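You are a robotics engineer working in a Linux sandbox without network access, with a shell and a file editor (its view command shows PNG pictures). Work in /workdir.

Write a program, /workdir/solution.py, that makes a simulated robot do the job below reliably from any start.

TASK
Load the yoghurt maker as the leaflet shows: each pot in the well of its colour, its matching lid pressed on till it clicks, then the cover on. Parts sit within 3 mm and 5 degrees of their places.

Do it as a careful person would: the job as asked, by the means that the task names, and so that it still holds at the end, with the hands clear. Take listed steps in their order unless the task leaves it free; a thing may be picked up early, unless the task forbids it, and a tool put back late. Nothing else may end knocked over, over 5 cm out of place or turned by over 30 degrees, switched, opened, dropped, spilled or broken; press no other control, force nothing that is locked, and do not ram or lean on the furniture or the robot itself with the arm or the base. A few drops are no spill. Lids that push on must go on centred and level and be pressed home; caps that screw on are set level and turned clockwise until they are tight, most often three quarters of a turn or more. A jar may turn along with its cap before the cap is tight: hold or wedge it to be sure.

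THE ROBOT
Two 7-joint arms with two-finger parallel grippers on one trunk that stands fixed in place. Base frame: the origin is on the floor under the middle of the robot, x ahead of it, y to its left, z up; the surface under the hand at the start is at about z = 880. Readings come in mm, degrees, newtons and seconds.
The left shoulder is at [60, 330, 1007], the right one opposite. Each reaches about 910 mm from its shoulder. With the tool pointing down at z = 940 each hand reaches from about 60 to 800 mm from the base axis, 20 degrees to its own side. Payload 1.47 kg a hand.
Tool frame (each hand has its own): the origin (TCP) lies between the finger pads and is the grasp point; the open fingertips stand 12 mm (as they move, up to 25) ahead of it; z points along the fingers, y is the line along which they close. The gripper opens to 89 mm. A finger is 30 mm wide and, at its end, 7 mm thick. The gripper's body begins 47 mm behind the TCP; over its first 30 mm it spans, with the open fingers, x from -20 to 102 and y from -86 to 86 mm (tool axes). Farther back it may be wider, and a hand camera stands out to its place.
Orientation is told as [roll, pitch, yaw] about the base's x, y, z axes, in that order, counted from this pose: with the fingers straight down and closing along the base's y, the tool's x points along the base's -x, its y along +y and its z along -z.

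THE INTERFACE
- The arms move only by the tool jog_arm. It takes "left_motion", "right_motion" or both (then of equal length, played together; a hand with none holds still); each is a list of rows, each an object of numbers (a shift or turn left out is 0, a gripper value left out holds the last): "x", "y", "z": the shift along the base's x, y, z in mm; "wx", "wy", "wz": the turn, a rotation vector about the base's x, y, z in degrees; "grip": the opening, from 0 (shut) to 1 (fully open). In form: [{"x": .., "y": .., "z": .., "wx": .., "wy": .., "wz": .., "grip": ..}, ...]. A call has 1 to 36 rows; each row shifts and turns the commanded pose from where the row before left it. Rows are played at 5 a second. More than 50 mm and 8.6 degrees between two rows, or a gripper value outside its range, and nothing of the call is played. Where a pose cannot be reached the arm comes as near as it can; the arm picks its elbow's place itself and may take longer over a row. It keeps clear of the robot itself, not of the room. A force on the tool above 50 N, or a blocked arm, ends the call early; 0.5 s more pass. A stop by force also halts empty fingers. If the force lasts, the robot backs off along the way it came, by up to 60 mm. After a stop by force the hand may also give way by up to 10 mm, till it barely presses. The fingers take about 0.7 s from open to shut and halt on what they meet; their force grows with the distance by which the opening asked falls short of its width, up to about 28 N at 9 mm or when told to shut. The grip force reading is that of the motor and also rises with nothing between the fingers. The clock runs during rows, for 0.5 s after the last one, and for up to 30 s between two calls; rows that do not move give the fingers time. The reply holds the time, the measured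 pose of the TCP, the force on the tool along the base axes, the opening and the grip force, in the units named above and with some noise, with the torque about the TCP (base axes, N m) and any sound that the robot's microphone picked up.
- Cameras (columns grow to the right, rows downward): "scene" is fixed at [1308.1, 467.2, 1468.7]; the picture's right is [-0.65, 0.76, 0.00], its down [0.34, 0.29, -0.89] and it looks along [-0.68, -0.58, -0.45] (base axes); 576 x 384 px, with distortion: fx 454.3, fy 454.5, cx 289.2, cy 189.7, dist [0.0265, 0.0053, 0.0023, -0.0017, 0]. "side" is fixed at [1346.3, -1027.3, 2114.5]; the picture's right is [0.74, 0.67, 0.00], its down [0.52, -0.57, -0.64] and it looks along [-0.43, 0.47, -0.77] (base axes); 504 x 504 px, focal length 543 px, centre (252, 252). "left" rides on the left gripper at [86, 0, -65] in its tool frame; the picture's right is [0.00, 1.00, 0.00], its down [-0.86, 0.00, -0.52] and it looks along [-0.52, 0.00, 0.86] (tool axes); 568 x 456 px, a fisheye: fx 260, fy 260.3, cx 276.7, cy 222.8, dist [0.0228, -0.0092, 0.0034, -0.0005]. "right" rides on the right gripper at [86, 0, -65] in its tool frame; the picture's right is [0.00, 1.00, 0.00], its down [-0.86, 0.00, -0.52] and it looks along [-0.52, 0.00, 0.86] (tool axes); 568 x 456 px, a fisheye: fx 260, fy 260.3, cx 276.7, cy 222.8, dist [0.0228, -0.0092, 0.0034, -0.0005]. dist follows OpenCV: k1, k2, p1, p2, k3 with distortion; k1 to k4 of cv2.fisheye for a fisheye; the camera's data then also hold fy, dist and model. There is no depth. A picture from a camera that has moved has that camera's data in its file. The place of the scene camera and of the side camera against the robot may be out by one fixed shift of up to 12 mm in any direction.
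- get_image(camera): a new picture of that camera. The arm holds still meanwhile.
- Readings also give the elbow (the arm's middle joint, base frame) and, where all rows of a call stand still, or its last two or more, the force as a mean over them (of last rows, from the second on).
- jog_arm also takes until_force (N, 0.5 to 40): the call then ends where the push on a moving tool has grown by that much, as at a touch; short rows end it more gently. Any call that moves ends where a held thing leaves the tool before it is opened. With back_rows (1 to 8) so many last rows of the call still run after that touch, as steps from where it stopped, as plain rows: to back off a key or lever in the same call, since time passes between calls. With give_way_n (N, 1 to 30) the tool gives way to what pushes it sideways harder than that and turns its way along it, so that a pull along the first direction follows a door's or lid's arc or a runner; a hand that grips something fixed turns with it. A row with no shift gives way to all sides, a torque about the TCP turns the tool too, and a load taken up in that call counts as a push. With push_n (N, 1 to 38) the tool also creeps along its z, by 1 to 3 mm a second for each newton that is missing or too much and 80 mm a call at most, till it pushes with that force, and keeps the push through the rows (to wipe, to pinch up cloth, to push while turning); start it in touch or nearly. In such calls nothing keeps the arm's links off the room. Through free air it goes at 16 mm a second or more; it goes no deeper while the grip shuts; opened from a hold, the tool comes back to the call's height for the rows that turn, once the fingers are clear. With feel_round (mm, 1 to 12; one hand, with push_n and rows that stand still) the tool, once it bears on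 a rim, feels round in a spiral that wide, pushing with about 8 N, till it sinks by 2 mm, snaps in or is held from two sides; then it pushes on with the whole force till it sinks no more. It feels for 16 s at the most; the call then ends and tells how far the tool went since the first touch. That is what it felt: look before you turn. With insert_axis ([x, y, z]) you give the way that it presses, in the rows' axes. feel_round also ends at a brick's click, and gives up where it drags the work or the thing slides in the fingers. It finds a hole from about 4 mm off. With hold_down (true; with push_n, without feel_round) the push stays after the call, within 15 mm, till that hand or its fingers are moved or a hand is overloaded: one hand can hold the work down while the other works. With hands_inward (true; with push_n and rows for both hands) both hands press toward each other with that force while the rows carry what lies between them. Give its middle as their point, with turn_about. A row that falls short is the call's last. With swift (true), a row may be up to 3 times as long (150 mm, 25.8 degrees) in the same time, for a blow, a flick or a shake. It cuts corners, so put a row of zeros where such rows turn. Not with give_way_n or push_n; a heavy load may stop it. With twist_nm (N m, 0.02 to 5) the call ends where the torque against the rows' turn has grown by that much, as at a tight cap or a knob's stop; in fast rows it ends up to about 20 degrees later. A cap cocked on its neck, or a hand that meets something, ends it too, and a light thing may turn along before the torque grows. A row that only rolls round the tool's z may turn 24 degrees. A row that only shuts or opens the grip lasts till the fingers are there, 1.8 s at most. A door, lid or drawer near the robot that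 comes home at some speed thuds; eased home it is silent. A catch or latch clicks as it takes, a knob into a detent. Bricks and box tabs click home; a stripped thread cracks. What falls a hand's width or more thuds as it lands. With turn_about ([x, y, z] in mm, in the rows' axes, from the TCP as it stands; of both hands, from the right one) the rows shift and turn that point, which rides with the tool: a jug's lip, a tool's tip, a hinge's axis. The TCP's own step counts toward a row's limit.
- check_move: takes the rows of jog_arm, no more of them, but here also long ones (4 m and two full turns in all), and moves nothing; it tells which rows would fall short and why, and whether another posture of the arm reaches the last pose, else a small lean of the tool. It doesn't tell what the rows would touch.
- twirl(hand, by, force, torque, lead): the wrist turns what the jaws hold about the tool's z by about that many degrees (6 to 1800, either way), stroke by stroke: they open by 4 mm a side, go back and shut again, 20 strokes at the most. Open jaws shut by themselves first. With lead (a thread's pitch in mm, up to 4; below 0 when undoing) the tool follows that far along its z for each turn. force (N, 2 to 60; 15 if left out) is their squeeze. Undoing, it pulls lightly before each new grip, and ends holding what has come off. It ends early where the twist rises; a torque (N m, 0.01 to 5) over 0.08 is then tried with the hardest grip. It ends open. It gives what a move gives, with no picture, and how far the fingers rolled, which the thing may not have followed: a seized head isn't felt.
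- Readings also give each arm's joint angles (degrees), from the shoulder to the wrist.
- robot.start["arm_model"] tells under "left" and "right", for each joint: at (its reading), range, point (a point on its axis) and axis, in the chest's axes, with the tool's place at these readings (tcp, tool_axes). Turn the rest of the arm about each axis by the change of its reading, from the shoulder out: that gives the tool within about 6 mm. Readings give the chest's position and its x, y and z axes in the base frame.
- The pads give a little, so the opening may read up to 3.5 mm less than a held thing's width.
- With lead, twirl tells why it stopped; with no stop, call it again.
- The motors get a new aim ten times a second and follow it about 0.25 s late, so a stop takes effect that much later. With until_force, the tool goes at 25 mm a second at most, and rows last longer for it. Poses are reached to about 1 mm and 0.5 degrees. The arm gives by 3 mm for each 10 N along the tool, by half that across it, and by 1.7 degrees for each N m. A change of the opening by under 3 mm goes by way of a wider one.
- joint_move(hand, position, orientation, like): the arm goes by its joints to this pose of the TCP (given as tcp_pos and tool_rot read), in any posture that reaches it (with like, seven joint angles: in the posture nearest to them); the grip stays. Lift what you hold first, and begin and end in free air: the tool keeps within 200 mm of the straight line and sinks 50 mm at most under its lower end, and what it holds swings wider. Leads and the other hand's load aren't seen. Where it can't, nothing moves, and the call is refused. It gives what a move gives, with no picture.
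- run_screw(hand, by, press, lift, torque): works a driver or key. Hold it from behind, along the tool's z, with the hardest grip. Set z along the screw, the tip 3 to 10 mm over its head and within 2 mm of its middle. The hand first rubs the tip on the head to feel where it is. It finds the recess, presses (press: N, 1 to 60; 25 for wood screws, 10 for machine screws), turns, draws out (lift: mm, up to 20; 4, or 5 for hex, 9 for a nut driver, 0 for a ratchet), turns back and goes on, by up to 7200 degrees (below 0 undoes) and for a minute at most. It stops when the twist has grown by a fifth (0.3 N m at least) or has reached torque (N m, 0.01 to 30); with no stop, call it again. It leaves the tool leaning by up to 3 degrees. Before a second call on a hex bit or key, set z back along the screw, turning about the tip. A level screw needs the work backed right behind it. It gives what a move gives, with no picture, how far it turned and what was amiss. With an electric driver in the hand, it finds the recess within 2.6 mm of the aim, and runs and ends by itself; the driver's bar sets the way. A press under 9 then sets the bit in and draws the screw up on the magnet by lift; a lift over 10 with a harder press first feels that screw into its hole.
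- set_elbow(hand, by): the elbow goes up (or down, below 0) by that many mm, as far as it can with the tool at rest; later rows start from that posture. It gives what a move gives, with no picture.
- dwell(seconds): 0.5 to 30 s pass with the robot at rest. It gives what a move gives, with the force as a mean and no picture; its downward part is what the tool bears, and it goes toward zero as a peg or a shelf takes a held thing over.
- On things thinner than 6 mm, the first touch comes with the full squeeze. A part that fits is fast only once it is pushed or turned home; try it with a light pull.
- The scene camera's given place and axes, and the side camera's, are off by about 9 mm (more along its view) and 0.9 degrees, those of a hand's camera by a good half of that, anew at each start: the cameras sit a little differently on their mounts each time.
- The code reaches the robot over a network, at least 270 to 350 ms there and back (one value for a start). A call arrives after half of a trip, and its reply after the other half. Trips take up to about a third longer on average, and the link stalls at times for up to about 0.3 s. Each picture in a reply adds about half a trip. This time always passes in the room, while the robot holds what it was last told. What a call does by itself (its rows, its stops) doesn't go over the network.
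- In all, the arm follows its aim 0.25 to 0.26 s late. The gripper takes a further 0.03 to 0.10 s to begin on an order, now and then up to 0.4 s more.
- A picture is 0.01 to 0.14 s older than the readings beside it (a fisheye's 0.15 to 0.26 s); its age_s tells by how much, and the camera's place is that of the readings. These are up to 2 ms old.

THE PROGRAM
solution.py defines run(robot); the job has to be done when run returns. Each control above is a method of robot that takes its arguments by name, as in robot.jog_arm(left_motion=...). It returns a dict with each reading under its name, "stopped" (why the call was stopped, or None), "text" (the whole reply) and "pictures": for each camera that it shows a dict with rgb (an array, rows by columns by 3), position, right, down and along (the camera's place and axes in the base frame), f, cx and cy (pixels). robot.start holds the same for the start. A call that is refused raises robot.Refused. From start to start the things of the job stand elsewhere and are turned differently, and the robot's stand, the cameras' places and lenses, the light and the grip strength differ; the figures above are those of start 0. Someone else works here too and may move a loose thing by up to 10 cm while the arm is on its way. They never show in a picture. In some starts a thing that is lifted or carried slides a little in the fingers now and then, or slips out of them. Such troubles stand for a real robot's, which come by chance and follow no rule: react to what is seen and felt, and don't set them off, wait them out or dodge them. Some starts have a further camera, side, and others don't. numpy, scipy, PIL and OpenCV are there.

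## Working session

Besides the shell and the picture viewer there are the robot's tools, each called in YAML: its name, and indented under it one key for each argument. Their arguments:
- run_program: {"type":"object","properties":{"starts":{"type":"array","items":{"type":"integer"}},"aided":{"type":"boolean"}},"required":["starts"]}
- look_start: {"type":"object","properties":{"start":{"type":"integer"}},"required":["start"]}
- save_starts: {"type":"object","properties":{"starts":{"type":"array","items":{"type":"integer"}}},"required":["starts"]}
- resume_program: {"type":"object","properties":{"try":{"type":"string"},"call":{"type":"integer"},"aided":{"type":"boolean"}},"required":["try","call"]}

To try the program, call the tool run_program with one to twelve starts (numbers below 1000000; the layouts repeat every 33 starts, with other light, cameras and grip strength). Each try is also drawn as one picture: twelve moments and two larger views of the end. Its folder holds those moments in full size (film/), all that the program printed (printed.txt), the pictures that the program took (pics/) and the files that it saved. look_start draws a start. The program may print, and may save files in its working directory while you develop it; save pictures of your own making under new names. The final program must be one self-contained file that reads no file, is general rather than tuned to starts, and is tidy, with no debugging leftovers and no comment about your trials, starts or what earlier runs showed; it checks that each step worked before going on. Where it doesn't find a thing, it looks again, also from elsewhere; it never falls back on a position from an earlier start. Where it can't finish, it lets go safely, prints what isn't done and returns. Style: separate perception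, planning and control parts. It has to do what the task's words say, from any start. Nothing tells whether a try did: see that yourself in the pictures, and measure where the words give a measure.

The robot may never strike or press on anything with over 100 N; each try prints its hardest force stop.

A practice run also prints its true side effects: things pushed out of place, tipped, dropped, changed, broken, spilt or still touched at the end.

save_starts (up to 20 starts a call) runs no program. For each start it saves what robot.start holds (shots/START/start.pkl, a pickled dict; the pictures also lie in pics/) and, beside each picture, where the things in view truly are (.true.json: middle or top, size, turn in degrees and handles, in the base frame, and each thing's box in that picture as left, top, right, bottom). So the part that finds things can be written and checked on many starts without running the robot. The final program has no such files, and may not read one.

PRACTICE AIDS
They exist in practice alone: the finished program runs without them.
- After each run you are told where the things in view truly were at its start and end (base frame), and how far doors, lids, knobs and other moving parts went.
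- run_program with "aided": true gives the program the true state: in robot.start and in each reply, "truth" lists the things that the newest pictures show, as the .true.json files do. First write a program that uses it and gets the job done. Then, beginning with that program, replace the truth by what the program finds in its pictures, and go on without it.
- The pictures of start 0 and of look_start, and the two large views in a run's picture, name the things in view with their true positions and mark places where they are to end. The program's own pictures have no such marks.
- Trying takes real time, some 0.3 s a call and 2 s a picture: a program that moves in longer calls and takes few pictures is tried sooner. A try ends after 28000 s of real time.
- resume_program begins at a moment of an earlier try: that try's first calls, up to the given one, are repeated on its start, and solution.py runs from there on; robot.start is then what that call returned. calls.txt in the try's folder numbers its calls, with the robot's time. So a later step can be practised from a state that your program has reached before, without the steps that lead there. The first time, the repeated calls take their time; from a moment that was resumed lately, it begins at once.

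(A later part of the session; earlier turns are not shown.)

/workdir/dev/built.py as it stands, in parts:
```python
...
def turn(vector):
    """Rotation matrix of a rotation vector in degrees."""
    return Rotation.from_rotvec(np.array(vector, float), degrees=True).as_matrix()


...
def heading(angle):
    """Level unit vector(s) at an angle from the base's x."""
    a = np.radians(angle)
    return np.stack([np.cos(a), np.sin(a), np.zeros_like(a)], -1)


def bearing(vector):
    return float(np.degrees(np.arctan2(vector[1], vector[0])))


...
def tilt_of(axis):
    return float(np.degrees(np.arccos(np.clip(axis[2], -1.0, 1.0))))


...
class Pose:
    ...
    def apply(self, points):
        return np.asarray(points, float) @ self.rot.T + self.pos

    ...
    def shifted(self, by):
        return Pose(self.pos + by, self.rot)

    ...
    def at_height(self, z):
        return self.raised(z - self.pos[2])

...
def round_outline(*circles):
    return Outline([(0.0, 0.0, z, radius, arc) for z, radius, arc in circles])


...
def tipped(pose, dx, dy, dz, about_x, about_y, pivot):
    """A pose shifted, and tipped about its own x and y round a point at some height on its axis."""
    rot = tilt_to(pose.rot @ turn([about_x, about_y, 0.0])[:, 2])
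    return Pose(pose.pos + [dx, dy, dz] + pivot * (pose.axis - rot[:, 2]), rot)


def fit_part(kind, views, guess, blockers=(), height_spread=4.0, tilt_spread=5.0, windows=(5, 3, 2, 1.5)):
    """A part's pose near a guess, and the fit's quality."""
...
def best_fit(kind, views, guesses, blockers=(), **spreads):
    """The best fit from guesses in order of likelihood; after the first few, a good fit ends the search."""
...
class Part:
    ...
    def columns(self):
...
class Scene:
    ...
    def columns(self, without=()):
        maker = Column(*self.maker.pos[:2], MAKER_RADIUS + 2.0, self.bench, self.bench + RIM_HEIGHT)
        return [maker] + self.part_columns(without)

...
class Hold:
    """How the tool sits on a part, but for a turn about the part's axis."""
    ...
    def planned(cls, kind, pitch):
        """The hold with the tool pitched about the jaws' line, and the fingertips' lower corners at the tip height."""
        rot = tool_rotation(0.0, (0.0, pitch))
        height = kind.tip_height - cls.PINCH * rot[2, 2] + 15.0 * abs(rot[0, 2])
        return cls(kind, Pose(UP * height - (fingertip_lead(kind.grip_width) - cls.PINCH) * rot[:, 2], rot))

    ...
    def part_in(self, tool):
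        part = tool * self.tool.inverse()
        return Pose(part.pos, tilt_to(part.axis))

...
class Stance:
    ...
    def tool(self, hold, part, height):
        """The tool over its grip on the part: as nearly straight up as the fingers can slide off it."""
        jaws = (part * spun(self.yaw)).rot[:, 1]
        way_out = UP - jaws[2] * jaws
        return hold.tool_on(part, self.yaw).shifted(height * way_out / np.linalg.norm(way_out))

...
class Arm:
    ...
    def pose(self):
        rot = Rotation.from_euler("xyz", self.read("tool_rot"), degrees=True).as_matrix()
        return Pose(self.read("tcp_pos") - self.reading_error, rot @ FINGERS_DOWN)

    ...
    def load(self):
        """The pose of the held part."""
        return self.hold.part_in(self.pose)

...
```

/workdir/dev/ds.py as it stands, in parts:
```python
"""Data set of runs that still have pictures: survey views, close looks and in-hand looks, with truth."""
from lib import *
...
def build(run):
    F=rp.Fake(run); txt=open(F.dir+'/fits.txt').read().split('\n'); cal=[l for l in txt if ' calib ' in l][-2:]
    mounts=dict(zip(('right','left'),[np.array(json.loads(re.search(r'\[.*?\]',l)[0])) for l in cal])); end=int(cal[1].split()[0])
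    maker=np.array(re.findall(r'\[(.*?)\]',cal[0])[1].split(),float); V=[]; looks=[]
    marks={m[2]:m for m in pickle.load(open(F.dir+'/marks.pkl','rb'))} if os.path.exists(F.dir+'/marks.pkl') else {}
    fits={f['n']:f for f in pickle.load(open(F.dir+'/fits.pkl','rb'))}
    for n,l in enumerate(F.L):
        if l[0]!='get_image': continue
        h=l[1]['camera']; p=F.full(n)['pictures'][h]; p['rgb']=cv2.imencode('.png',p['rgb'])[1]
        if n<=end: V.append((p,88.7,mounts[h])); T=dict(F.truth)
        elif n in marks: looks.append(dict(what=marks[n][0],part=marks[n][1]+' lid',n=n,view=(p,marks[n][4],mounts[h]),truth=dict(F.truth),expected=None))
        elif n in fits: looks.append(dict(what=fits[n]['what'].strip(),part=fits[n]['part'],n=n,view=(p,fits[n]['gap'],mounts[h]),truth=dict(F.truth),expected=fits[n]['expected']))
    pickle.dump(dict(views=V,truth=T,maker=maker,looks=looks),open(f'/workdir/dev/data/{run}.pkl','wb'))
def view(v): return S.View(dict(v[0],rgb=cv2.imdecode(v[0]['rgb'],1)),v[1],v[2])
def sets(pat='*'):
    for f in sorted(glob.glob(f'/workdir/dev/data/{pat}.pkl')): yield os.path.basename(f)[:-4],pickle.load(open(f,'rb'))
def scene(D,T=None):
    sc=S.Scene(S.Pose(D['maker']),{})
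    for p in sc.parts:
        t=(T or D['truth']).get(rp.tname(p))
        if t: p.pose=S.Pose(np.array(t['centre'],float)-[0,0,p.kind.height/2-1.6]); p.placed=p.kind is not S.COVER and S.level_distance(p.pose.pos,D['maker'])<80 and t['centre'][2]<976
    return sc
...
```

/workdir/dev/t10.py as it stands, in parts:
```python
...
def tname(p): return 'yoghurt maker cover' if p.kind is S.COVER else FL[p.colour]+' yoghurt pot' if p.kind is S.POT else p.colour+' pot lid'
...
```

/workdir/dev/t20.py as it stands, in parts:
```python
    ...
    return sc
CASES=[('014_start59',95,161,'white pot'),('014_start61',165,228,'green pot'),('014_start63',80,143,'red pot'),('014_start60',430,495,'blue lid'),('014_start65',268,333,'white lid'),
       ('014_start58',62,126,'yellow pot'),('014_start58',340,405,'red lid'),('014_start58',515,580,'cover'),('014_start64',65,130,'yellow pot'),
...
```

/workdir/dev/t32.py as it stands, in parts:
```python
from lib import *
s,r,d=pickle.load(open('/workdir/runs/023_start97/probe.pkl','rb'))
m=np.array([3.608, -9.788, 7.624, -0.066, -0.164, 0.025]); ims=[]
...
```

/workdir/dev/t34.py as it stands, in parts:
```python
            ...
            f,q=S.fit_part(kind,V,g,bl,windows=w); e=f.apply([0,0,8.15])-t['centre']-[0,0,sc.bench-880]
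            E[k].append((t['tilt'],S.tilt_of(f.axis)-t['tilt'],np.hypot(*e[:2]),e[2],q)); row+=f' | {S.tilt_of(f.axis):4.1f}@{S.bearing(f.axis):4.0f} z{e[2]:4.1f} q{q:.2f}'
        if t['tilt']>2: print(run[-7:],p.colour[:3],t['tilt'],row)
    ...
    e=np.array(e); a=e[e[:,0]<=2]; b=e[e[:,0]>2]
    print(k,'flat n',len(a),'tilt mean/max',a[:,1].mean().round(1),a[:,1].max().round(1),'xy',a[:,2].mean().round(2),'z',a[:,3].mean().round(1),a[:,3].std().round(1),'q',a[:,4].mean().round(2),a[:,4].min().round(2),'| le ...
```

```bash
cd /workdir/dev && cat > t35.py <<'E'
from ds import *
from dataclasses import replace
R=S.round_outline
def K(*c): return replace(S.LID,outline=R(*c))
sil3=K((15.3,28.7,S.FAR),(0,29.1,S.NEAR)); sil4=K((14.6,29.1,S.FAR),(0,29.1,S.NEAR)); sil5=K((15.0,28.9,S.FAR),(0,29.1,S.NEAR))
def single(kind,V,g,bl): return S.fit_part(kind,V,g,bl)
def multi(kind,V,g,bl):
    f,q=S.fit_part(kind,V,g,bl); c=f.apply([0,0,8]); fits=[(f,q)]
    for w in S.heading(np.arange(0,360,90.)):
        r=S.turn(13*w); fits.append(S.fit_part(kind,V,S.Pose(c-r[:,2]*8,r),bl))
    return max(fits,key=lambda f:f[1])
def steeper(kind,V,g,bl):
    f,q=S.fit_part(kind,V,g,bl); c=f.apply([0,0,8]); r=S.turn(15*S.heading(S.bearing(f.axis)+90))
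    return max((f,q),S.fit_part(kind,V,S.Pose(c-r[:,2]*8,r).at_height(886.5),bl),key=lambda f:f[1])
VAR=[dict(bmulti=(S.LID,multi),s3multi=(sil3,multi)),dict(s4=(sil4,single),s5=(sil5,single),s3steep=(sil3,steeper),s4steep=(sil4,steeper),s5steep=(sil5,steeper))][int(sys.argv[1])]
E={k:[] for k in VAR}
for run,D in sets():
    V=[view(v) for v in D['views']]; sc=scene(D)
    for p in sc.parts:
        if p.kind is not S.LID or not p.pose: continue
        t=D['truth'][rp.tname(p)]; bl=sc.columns(without=[q for q in sc.parts if q.kind is not S.POT]); row=''
        g=S.Pose(p.pose.at_height(sc.bench+9*(t['centre'][2]>891)).pos+[1.5,-1,0])
        for k,(kind,fn) in VAR.items():
            f,q=fn(kind,V,g,bl); e=f.apply([0,0,8.15])-t['centre']-[0,0,sc.bench-880]
            E[k].append((t['tilt'],S.tilt_of(f.axis)-t['tilt'],np.hypot(*e[:2]),e[2],q)); row+=f' | {S.tilt_of(f.axis):4.1f}@{S.bearing(f.axis):4.0f} z{e[2]:4.1f} q{q:.2f}'
        if t['tilt']>2 or max(e[-1][1] for e in E.values())>4: print(run[-7:],p.colour[:3],t['tilt'],row)
for k,e in E.items():
    e=np.array(e); a=e[e[:,0]<=2]; b=e[e[:,0]>2]
    print(k,'flat n',len(a),'tilt mean/max',a[:,1].mean().round(1),a[:,1].max().round(1),'xy',a[:,2].mean().round(2),'z',a[:,3].mean().round(1),a[:,3].std().round(1),'q',a[:,4].mean().round(2),a[:,4].min().round(2),'| lean dtilt',b[:,1].mean().round(1),b[:,1].std().round(1),'z',b[:,3].mean().round(1),b[:,3].std().round(1))
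E
export OMP_NUM_THREADS=1; timeout 560 python3 t35.py 0 > /tmp/a.txt & timeout 560 python3 t35.py 1 > /tmp/b.txt; wait; cat /tmp/a.txt /tmp/b.txt
```

```text
_start1 whi 0  |  4.7@ 158 z-0.7 q0.73 |  3.6@ 148 z-0.4 q0.91
start10 whi 15  | 16.4@ 139 z 0.1 q0.80 | 13.9@ 140 z 0.4 q0.92
start19 whi 3  |  4.9@ 135 z 0.9 q0.88 |  2.7@ 134 z 0.7 q0.97
start27 bro 0  |  3.4@  10 z 0.0 q0.91 |  4.9@  24 z 0.4 q0.89
_start3 whi 0  |  5.6@ 173 z-1.9 q0.75 | 10.9@ 140 z-3.2 q0.78
start97 whi 13  | 14.1@-169 z 1.1 q0.70 | 13.3@-171 z 1.1 q0.95
start97 gre 11  |  6.2@-164 z 0.6 q0.76 |  9.2@ 174 z 0.1 q0.84
start55 red 10  |  8.0@ 177 z 0.5 q0.75 |  8.7@ 169 z-0.2 q0.90
start55 whi 11  | 12.3@ 156 z 1.3 q0.79 |  9.9@ 160 z 1.6 q0.92
start55 gre 0  |  4.3@ -40 z 1.0 q0.72 |  3.8@ -32 z 0.5 q0.92
start56 whi 0  |  4.2@ -39 z 0.7 q0.65 |  2.8@ 177 z 0.7 q0.96
start56 blu 16  | 16.0@-177 z-0.4 q0.81 | 15.2@-180 z-0.7 q0.97
start62 whi 12  |  5.7@-163 z 2.0 q0.68 | 11.5@ 163 z 0.7 q0.94
start64 whi 13  | 13.3@ 170 z 1.2 q0.73 | 12.7@ 174 z 0.4 q0.96
start64 gre 11  |  7.5@-169 z 0.5 q0.78 |  7.9@-171 z-0.1 q0.89
start70 whi 0  |  7.3@  -8 z 0.8 q0.66 |  5.2@ 171 z 0.7 q0.93
start71 whi 13  | 16.2@ 178 z 0.7 q0.76 | 10.3@ 169 z 0.7 q0.93
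start71 bro 0  |  2.9@  18 z-0.6 q0.88 |  4.6@  46 z-0.1 q0.79
start76 whi 15  | 16.6@ 140 z-0.2 q0.79 | 13.7@ 143 z 0.0 q0.95
start79 red 14  | 14.0@-179 z-0.3 q0.77 | 13.5@-179 z-0.9 q0.87
start79 whi 15  | 13.7@ 139 z 1.8 q0.69 |  9.2@ 123 z 2.3 q0.80
bmulti flat n 76 tilt mean/max 1.6 7.3 xy 0.77 z -0.2 0.5 q 0.88 0.65 | lean dtilt -0.5 2.6 z 0.7 0.7
s3multi flat n 76 tilt mean/max 1.8 10.9 xy 0.87 z -0.2 0.6 q 0.91 0.76 | lean dtilt -1.4 1.5 z 0.4 0.8
start10 whi 15  | 12.8@ 140 z 0.7 q0.90 | 12.9@ 138 z 0.6 q0.90 | 14.2@ 139 z 0.3 q0.92 | 14.0@ 141 z 0.5 q0.91 | 14.1@ 140 z 0.3 q0.93
start12 yel 0  |  1.6@-130 z-0.7 q0.88 |  1.5@-115 z-0.8 q0.88 |  2.4@-119 z-0.9 q0.90 |  4.1@-164 z-1.3 q0.90 |  3.0@-148 z-1.1 q0.90
start19 whi 3  |  2.0@ 137 z 1.0 q0.97 |  2.1@ 129 z 0.8 q0.97 |  2.9@ 128 z 0.7 q0.97 |  2.9@ 140 z 0.8 q0.97 |  2.1@ 129 z 0.8 q0.97
start27 bro 0  |  1.3@  33 z 0.7 q0.86 |  0.7@ 168 z 0.8 q0.86 |  2.8@-171 z 1.1 q0.88 |  4.7@  38 z 0.3 q0.91 |  3.6@  48 z 0.2 q0.87
_start3 yel 0  |  2.8@ 130 z 0.2 q0.78 |  2.6@ 122 z 0.2 q0.79 |  2.1@ 108 z 0.3 q0.81 |  6.7@ 136 z-1.0 q0.80 |  5.9@ 129 z-0.8 q0.81
_start3 whi 0  |  6.3@ 118 z-3.0 q0.76 |  6.1@ 113 z-3.2 q0.78 |  6.6@ 107 z-3.1 q0.78 |  6.3@ 118 z-3.0 q0.76 |  6.1@ 113 z-3.2 q0.78
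start97 whi 13  | 12.4@-173 z 1.1 q0.94 | 12.6@-172 z 1.1 q0.95 | 13.4@-171 z 1.2 q0.95 | 13.0@-172 z 1.1 q0.95 | 13.3@-171 z 1.1 q0.95
start97 gre 11  |  9.3@ 178 z-0.0 q0.83 |  9.5@ 176 z-0.0 q0.84 |  9.2@ 174 z 0.1 q0.84 |  9.3@ 178 z-0.0 q0.83 |  9.5@ 176 z-0.0 q0.84
start55 red 10  |  8.8@-180 z-0.0 q0.88 |  9.3@-180 z-0.1 q0.88 |  9.2@ 179 z-0.1 q0.89 |  8.8@-180 z-0.0 q0.88 |  9.3@-180 z-0.1 q0.88
start55 whi 11  |  7.5@ 155 z 1.7 q0.91 |  7.4@ 153 z 1.8 q0.91 | 10.1@ 158 z 1.6 q0.92 |  9.3@ 159 z 1.6 q0.93 |  9.7@ 158 z 1.5 q0.93
start56 blu 16  | 15.0@-178 z-0.7 q0.96 | 15.2@-179 z-0.8 q0.97 | 15.8@-179 z-0.7 q0.98 | 15.0@-178 z-0.7 q0.96 | 15.2@-179 z-0.8 q0.97
start62 whi 12  |  9.5@ 162 z 0.6 q0.93 |  9.3@ 161 z 0.6 q0.92 | 12.0@ 161 z 0.6 q0.95 | 12.6@ 164 z 0.4 q0.94 | 12.5@ 162 z 0.5 q0.94
start64 whi 13  | 12.3@ 178 z 0.4 q0.95 | 12.6@ 179 z 0.4 q0.96 | 13.3@ 179 z 0.4 q0.96 | 12.9@ 179 z 0.4 q0.96 | 13.1@ 179 z 0.4 q0.97
start64 gre 11  |  7.8@-167 z 0.1 q0.92 |  7.9@-170 z-0.1 q0.90 |  7.9@-171 z-0.1 q0.89 |  7.8@-167 z 0.1 q0.92 |  7.9@-170 z-0.1 q0.90
start70 yel 0  |  2.9@-176 z-0.6 q0.86 |  2.3@-173 z-0.8 q0.87 |  3.4@-177 z-1.1 q0.89 |  2.9@-176 z-0.6 q0.86 |  4.0@ 179 z-1.0 q0.88
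start70 whi 0  |  2.5@ 170 z 0.2 q0.93 |  2.8@ 161 z 0.3 q0.93 |  7.3@ 152 z 1.4 q0.93 |  2.5@ 170 z 0.2 q0.93 |  2.8@ 161 z 0.3 q0.93
start71 whi 13  | 10.8@ 180 z 0.5 q0.92 | 10.9@ 179 z 0.5 q0.92 | 12.5@ 180 z 0.4 q0.92 | 12.7@-178 z 0.4 q0.92 | 12.6@-179 z 0.4 q0.92
start71 bro 0  |  2.8@  39 z-0.1 q0.78 |  3.1@  44 z-0.1 q0.77 |  5.0@  38 z-0.1 q0.79 |  4.7@  36 z-0.0 q0.78 |  4.9@  38 z-0.1 q0.78
start76 whi 15  | 12.6@ 141 z 0.0 q0.95 | 12.5@ 140 z 0.1 q0.95 | 14.0@ 142 z 0.0 q0.95 | 13.6@ 142 z-0.1 q0.95 | 13.9@ 142 z-0.0 q0.95
start79 yel 0  |  2.9@-180 z-0.6 q0.80 |  2.7@ 179 z-0.6 q0.80 |  2.5@ 179 z-0.6 q0.81 |  2.9@-180 z-0.6 q0.80 |  5.0@ 178 z-1.0 q0.80
start79 red 14  | 11.9@ 177 z-0.8 q0.85 | 12.2@ 177 z-0.8 q0.85 | 12.0@ 176 z-0.8 q0.85 | 11.9@ 177 z-0.8 q0.85 | 12.2@ 177 z-0.8 q0.85
start79 whi 15  |  8.2@ 130 z 2.2 q0.79 |  8.0@ 129 z 2.3 q0.78 | 15.0@ 133 z 1.1 q0.86 | 14.9@ 135 z 1.1 q0.87 | 15.1@ 134 z 1.1 q0.86
s4 flat n 76 tilt mean/max 1.4 6.3 xy 0.88 z -0.0 0.6 q 0.89 0.71 | lean dtilt -2.2 1.5 z 0.5 0.8
s5 flat n 76 tilt mean/max 1.4 6.1 xy 0.86 z -0.1 0.6 q 0.9 0.69 | lean dtilt -2.1 1.7 z 0.5 0.8
s3steep flat n 76 tilt mean/max 2.0 7.3 xy 0.85 z -0.1 0.6 q 0.91 0.71 | lean dtilt -0.7 1.0 z 0.3 0.6
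s4steep flat n 76 tilt mean/max 1.9 6.7 xy 0.9 z -0.1 0.6 q 0.9 0.75 | lean dtilt -0.9 1.0 z 0.3 0.6
s5steep flat n 76 tilt mean/max 2.0 6.1 xy 0.88 z -0.2 0.6 q 0.9 0.72 | lean dtilt -0.8 0.9 z 0.3 0.6
```

```bash
cd /workdir/dev && cat > t36.py <<'E'
from ds import *
from dataclasses import replace
from itertools import product
import time
R=S.round_outline
def K(*c): return replace(S.LID,outline=R(*c))
sil=K((15.0,28.9,S.FAR),(0,29.1,S.NEAR)); sil1=K((15.7,28.2,S.FAR),(0,29.1,S.NEAR)); sil2=K((16.3,27.5,S.FAR),(0,29.1,S.NEAR))
def inhand(kind,view,expected,rolls=(0,),ts=1.5,windows=(7,4,2,1.5)):
    ahead,hinge,_=view.tool.rot.T
    slips=sorted(product(np.arange(-9.0,kind.height-kind.tip_height,3.0),(0,4,-4),(0,8,-8,16,-16),rolls),key=lambda s:abs(s[0])+3*abs(s[1])+1.5*abs(s[2])+1.0*abs(s[3]))
    G=[S.tipped(expected,*(ahead*a-expected.axis*d),*((hinge*s+ahead*r)@expected.rot)[:2],kind.tip_height+8.0) for d,a,s,r in slips]
    return S.best_fit(kind,[view],G,tilt_spread=ts,windows=windows)
g9=lambda k:replace(k,good_fit=0.88)
VAR=dict(base=(S.LID,{}),roll=(S.LID,dict(rolls=(0,10,-10))),roll4=(S.LID,dict(rolls=(0,10,-10),ts=4)),sil=(g9(sil),dict(rolls=(0,10,-10),ts=4)),sil1=(g9(sil1),dict(rolls=(0,10,-10),ts=4)),sil1w=(g9(sil1),dict(ts=4,windows=(12,7,4,2,1.5))))
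E={k:[] for k in VAR}
C=[(run,L) for run,D in sets() for L in D['looks'] if L['what']=='hand' and L['part'].endswith('lid')]
s,r,d=pickle.load(open('/workdir/runs/023_start97/probe.pkl','rb')); p=s['pictures']['right']
C.append(('023_start97',dict(part='white lid',n=260,view=(dict(p,rgb=cv2.imencode('.png',np.asarray(p['rgb'],np.uint8))[1]),57.1,np.array([3.608,-9.788,7.624,-.066,-.164,.025])),truth={t['name']:t for t in r['truth']},expected=None)))
for run,L in C:
    v=view(L['view']); t=L['truth'][L['part'].replace(' ',' pot ')]; row=''
    e=S.Pose(*L['expected']) if L['expected'] else S.Hold.planned(S.LID,0).part_in(v.tool)
    for k,(kind,kw) in VAR.items():
        t0=time.time(); f,q=inhand(kind,v,e,**kw); er=f.apply([0,0,8.15])-t['centre']-[0,0,1.6]
        E[k].append((abs(S.tilt_of(f.axis)-t['tilt']),np.hypot(*er[:2]),abs(er[2]),q,time.time()-t0)); row+=f'|{S.tilt_of(f.axis):3.0f} {np.hypot(*er[:2]):3.1f} {er[2]:4.1f} {q:.2f}'
    if max(e[-1][0] for e in E.values())>3.5: print(run[-2:],L['part'][:3],f"{t['tilt']:2}",row)
for k,e in E.items(): e=np.array(e); print(k,len(e),'mean',e.mean(0),'max',e.max(0),'minq',e[:,3].min().round(2))
E
OMP_NUM_THREADS=1 timeout 560 python3 t36.py
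```

```text
97 whi  1 |  1 0.4  0.1 0.89|  1 0.4  0.1 0.89|  2 0.4  0.2 0.89|  7 10.2 -5.5 0.83|  2 0.2  0.4 0.83| 11 8.5 -3.3 0.90
55 red 11 |  9 0.7 -0.2 0.85|  9 0.7 -0.2 0.85|  9 0.7 -0.2 0.82|  5 7.1 -1.5 0.80|  5 7.0 -1.4 0.77|  1 6.0 -0.2 0.73
55 red 11 | 16 1.4  1.9 0.66| 10 1.4  0.1 0.85| 10 1.4  0.1 0.85| 12 2.3 -0.8 0.90| 12 2.4 -1.0 0.90|  9 1.3  0.3 0.77
55 whi 14 | 17 1.0 -0.8 0.79| 17 1.0 -0.8 0.79| 12 0.6  1.0 0.90| 12 0.3  0.6 0.83|  4 5.6  0.2 0.80| 11 0.4  1.0 0.83
56 blu 15 | 15 0.4 -0.2 0.95| 15 0.4 -0.2 0.95| 13 0.7  0.6 0.95|  3 3.3  1.7 0.77| 12 0.9  1.0 0.87| 12 0.9  1.0 0.87
56 blu 15 |  1 3.3  4.3 0.42| 11 1.2  0.5 0.72| 15 1.4 -0.6 0.89| 15 1.4 -0.4 0.97| 14 1.0  0.0 0.93| 14 1.0 -0.0 0.97
64 whi 14 | 16 1.5 -0.8 0.73| 12 2.5  2.7 0.72| 12 0.7  0.8 0.84| 13 1.2  0.9 0.87|  5 8.6 -1.7 0.90|  3 8.3  0.4 0.84
64 gre 12 | 10 0.9  0.9 0.89| 10 0.9  0.9 0.89| 11 1.2  0.6 0.89| 12 1.6 -0.1 0.83| 13 1.8 -0.0 0.83|  7 8.2 -2.5 0.87
64 gre  9 |  0 6.0 -10.2 0.57|  9 0.2  0.5 0.95|  8 0.3  0.4 0.93| 10 0.6 -0.1 0.97|  8 0.8 -0.4 0.90|  8 0.7 -0.2 0.90
64 gre  9 |  1 1.7  5.1 0.69| 10 1.1 -0.0 0.86|  8 1.4 -0.3 0.98|  7 1.4 -0.2 0.93|  8 1.4 -0.2 0.93|  8 1.4 -0.3 0.93
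76 whi 15 |  1 4.6 11.1 0.47| 15 1.1  1.5 0.95| 15 1.1  1.4 0.95| 13 1.8  0.5 0.93| 14 1.8  0.4 0.97| 14 2.1 -0.0 0.97
79 red 14 |  8 1.5  2.9 0.68| 13 1.5 -1.4 0.95| 13 1.4 -1.4 0.95| 12 1.6 -1.4 0.97| 13 1.4 -1.3 0.97| 13 1.6 -1.4 0.97
79 whi 15 |  7 4.7 -2.7 0.53| 15 0.7  1.6 0.97| 15 0.9  1.9 0.97| 13 1.1  0.2 0.90| 13 1.0  0.2 0.90| 13 1.0  0.2 0.90
79 whi 15 |  1 3.1 -4.4 0.48| 12 1.4  2.3 0.85| 14 1.2  2.0 0.98| 14 1.1  1.3 0.93| 14 1.2  1.4 0.93| 11 1.8  1.5 0.90
97 whi 12 | 17 1.9  3.7 0.71| 12 0.9  0.8 0.90| 12 0.6  0.6 0.93| 11 0.5  0.6 0.97| 11 0.7  0.7 0.97| 12 0.6  0.6 0.97
base 38 mean [2.8 1.9 2.6 0.8 0.4] max [14.5  6.  12.4  1.   0.9] minq 0.42
roll 38 mean [0.8 1.  0.7 0.9 0.4] max [3.8 2.5 2.7 1.  2.6] minq 0.72
roll4 38 mean [0.7 1.  0.6 0.9 0.1] max [2.5 2.1 2.1 1.  0.5] minq 0.82
sil 38 mean [1.7 1.9 0.8 0.9 0.6] max [12.1 10.2  5.5  1.   2.6] minq 0.77
sil1 38 mean [1.6 1.6 0.6 0.9 0.5] max [10.5  8.6  1.7  1.   2.6] minq 0.77
sil1w 38 mean [2.  1.9 0.6 0.9 0.3] max [11.2  8.5  3.3  1.   1. ] minq 0.73
```

```bash
cd /workdir/dev && sed -i "s/^VAR=.*/VAR=dict(roll4=(S.LID,dict(rolls=(0,10,-10),ts=4)),roll3=(S.LID,dict(rolls=(0,10,-10),ts=3)),r12=(S.LID,dict(rolls=(0,12,-12),ts=2.5)),fine=(S.LID,dict(rolls=(0,7,-7,14,-14),ts=1.5)),fine2=(S.LID,dict(rolls=(0,7,-7,14,-14),ts=2.5)))/" t36.py && cat > t37.py <<'E'
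from ds import *
from dataclasses import replace
sil=replace(S.LID,outline=S.round_outline((15.0,28.9,S.FAR),(0,29.1,S.NEAR)))
rows=[]; SI=[]
for run,D in sets():
    V=[view(v) for v in D['views']]; sc=scene(D)
    for p in sc.parts:
        if p.kind is not S.LID or not p.pose: continue
        t=D['truth'][rp.tname(p)]; bl=sc.columns(without=[q for q in sc.parts if q.kind is not S.POT])
        for lv,off in ((0,[1.5,-1,0]),(9,[-2,1,0])):
            if t['tilt']<5 and lv!=9*(t['centre'][2]>891): continue
            g=S.Pose(p.pose.at_height(sc.bench+lv).pos+off)
            f,q=S.fit_part(sil,V,g,bl); level=sc.bench+9*(f.pos[2]>sc.bench+4.5)
            _,qf=S.fit_part(sil,V,S.Pose(f.at_height(level).pos),bl,height_spread=.001,tilt_spread=.001,windows=(3,2,1.5))
            st=S.tipped(S.Pose(f.at_height(sc.bench+5).pos+(f.axis*8)*[1,1,0]),0,0,0,*(15*S.heading(S.bearing(f.axis)+90))[:2],8)
            f,q=max((f,q),S.fit_part(sil,V,st,bl),key=lambda x:x[1])
            rows.append((t['tilt'],S.tilt_of(f.axis),f.pos[2]-sc.bench,q,q-qf))
        if t['tilt']>5:
            for L in D['looks']:
                if L['what']=='sight' and L['part']==str(p):
                    v=view(L['view']); tt=L['truth'][rp.tname(p)]; r=[]
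                    for kind in (S.LID,sil):
                      for ts in (2,.5,.1):
                        G=[f]+[f.shifted(5*w) for w in S.heading(np.arange(0,360,60.))]
                        x,q=S.best_fit(kind,[v],G,[],height_spread=.3,tilt_spread=ts); e=x.apply([0,0,8.15])-tt['centre']
                        r+=[abs(S.tilt_of(x.axis)-tt['tilt']),np.hypot(*e[:2]),q]
                    SI.append(r)
R=np.array(rows); a=R[R[:,0]<5]; b=R[R[:,0]>=5]
print('flat worst\n',a[np.argsort(-a[:,4])[:7]]); print('lean least\n',b[np.argsort(b[:,4])[:6]]); print('lean dtilt',np.sort(b[:,1]-b[:,0]).round(0))
SI=np.array(SI); print(len(SI)); print(SI.mean(0).reshape(6,3).tolist() and np.c_[SI.mean(0).reshape(6,3),SI.max(0).reshape(6,3)[:,:2],SI.min(0).reshape(6,3)[:,2]])
E
export OMP_NUM_THREADS=1; timeout 560 python3 t36.py > /tmp/a.txt & timeout 560 python3 t37.py > /tmp/b.txt 2>&1; wait; cat /tmp/a.txt /tmp/b.txt
```

```text
roll4 38 mean [0.7 1.  0.6 0.9 0.1] max [2.5 2.1 2.1 1.  0.5] minq 0.82
roll3 38 mean [0.6 1.  0.6 0.9 0.1] max [2.1 2.3 2.  1.  0.5] minq 0.82
r12 38 mean [0.6 0.9 0.6 0.9 0.1] max [2.3 2.  2.1 1.  0.5] minq 0.8
fine 38 mean [0.7 1.  0.6 0.9 0.4] max [2.8 2.2 2.4 1.  4.6] minq 0.79
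fine2 38 mean [0.7 0.9 0.6 0.9 0.1] max [2.  1.9 2.1 1.  0.6] minq 0.85
flat worst
 [[ 0.   6.1 -3.3  0.8  0.1]
 [ 0.   4.2  8.3  0.8  0.1]
 [ 0.   4.1  7.9  0.9  0. ]
 [ 0.   3.5  7.7  0.9  0. ]
 [ 0.   0.9  8.3  0.9  0. ]
 [ 0.   0.8 -0.3  0.9  0. ]
 [ 0.   2.8  0.2  0.9  0. ]]
lean least
 [[11.   9.7  6.5  0.9  0.1]
 [11.   9.7  6.5  0.9  0.1]
 [13.  12.6  6.4  0.9  0.2]
 [13.  12.6  6.4  0.9  0.2]
 [15.  15.1  8.2  0.9  0.2]
 [15.  15.1  8.2  0.9  0.2]]
lean dtilt [-3. -1. -1. -1. -1. -1. -1. -1. -1. -1. -1. -1. -0. -0. -0.  0.  0.  0.  0.  0.  0.  0.  0.  0.  0.  2.]
29
[[  1.5  22.3   0.7  12.1 329.6   0. ]
 [  1.8  22.3   0.7  13.3 329.6   0. ]
 [  1.8  22.3   0.7  13.3 329.6   0. ]
 [  1.7  22.3   0.9  14.2 329.6   0. ]
 [  1.8  22.3   0.9  13.3 329.6   0. ]
 [  1.8  22.3   0.9  13.3 329.6   0. ]]
```

```bash
cd /workdir; ls; ls dev keep runs; wc -l src/*.py; cat dev/mk.sh
```

```text
dev
keep
pics
runs
shots
solution.py
src
start0
v
dev:
base.py
built.py
c0.pkl
calib007.pkl
collect.py
data
ds.py
e1.py
e2.py
e3.py
e4.py
e5.py
e6.py
e7.py
ed.py
faults.py
geo.py
ik.py
job_survey.py
land.py
lib.py
lids.py
mk.sh
mock.py
mont.py
moved.py
probe.py
rec.py
replay.py
show.py
slips.py
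stray0.pkl
stray1.pkl
stray2.pkl
t10.py
t11.py
t12.py
t13.py
t14.py
t15.py
t16.py
t17.py
t18.py
t19.py
t2.py
t20.py
t21.py
t22.py
t23.py
t24.py
t25.py
t26.py
t27.py
t28.py
t29.py
t3.py
t30.py
t31.py
t32.py
t33.py
t34.py
t35.py
t36.py
t37.py
t4.py
t5.py
t6.py
t7.py
t8.py
t9.py
t_calib.py
t_plan.py

keep:
final_017.py
src_017

runs:
003_start0
004_start0
005_start0
007_start1
007_start10
007_start12
007_start19
007_start27
007_start3
008_start0
009_start0
010_start12
010_start19
010_start2
010_start3
011_start34
011_start37
011_start38
011_start39
011_start40
011_start41
011_start42
011_start43
011_start44
011_start46
011_start47
011_start48
012_start34
012_start37
012_start38
012_start40
012_start41
012_start42
012_start43
012_start44
013_start49
013_start50
013_start51
013_start53
013_start54
013_start55
013_start56
013_start57
014_start58
014_start59
014_start60
014_start61
014_start62
014_start63
014_start64
014_start65
015_start66
015_start67
015_start68
015_start69
015_start70
015_start71
015_start72
015_start73
016_start74
016_start75
016_start76
016_start77
016_start78
016_start79
017_start80
017_start81
017_start82
017_start83
017_start84
017_start85
017_start86
017_start87
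017_start88
017_start89
018_start86
019_start89
020_start80
021_start90
021_start91
021_start92
021_start93
021_start94
021_start95
021_start96
021_start97
022_start97
023_start97
024_start55
024_start56
024_start62
024_start64
024_start70
024_start71
024_start76
024_start79
  126 src/p0_head.py
  385 src/p1_see.py
  345 src/p2_things.py
  299 src/p3_plan.py
  142 src/p4_move.py
  271 src/p5_job.py
 1568 total
#!/bin/bash
cd /workdir
case "$1" in
final) cat src/p*.py > solution.py;;
faults) cat src/p*.py dev/rec.py dev/faults.py > solution.py;;
*) cat src/p*.py dev/rec.py > solution.py;;
esac
python3 -m py_compile solution.py && rm -rf __pycache__; python3 -m pyflakes solution.py 2>/dev/null; wc -l solution.py
```

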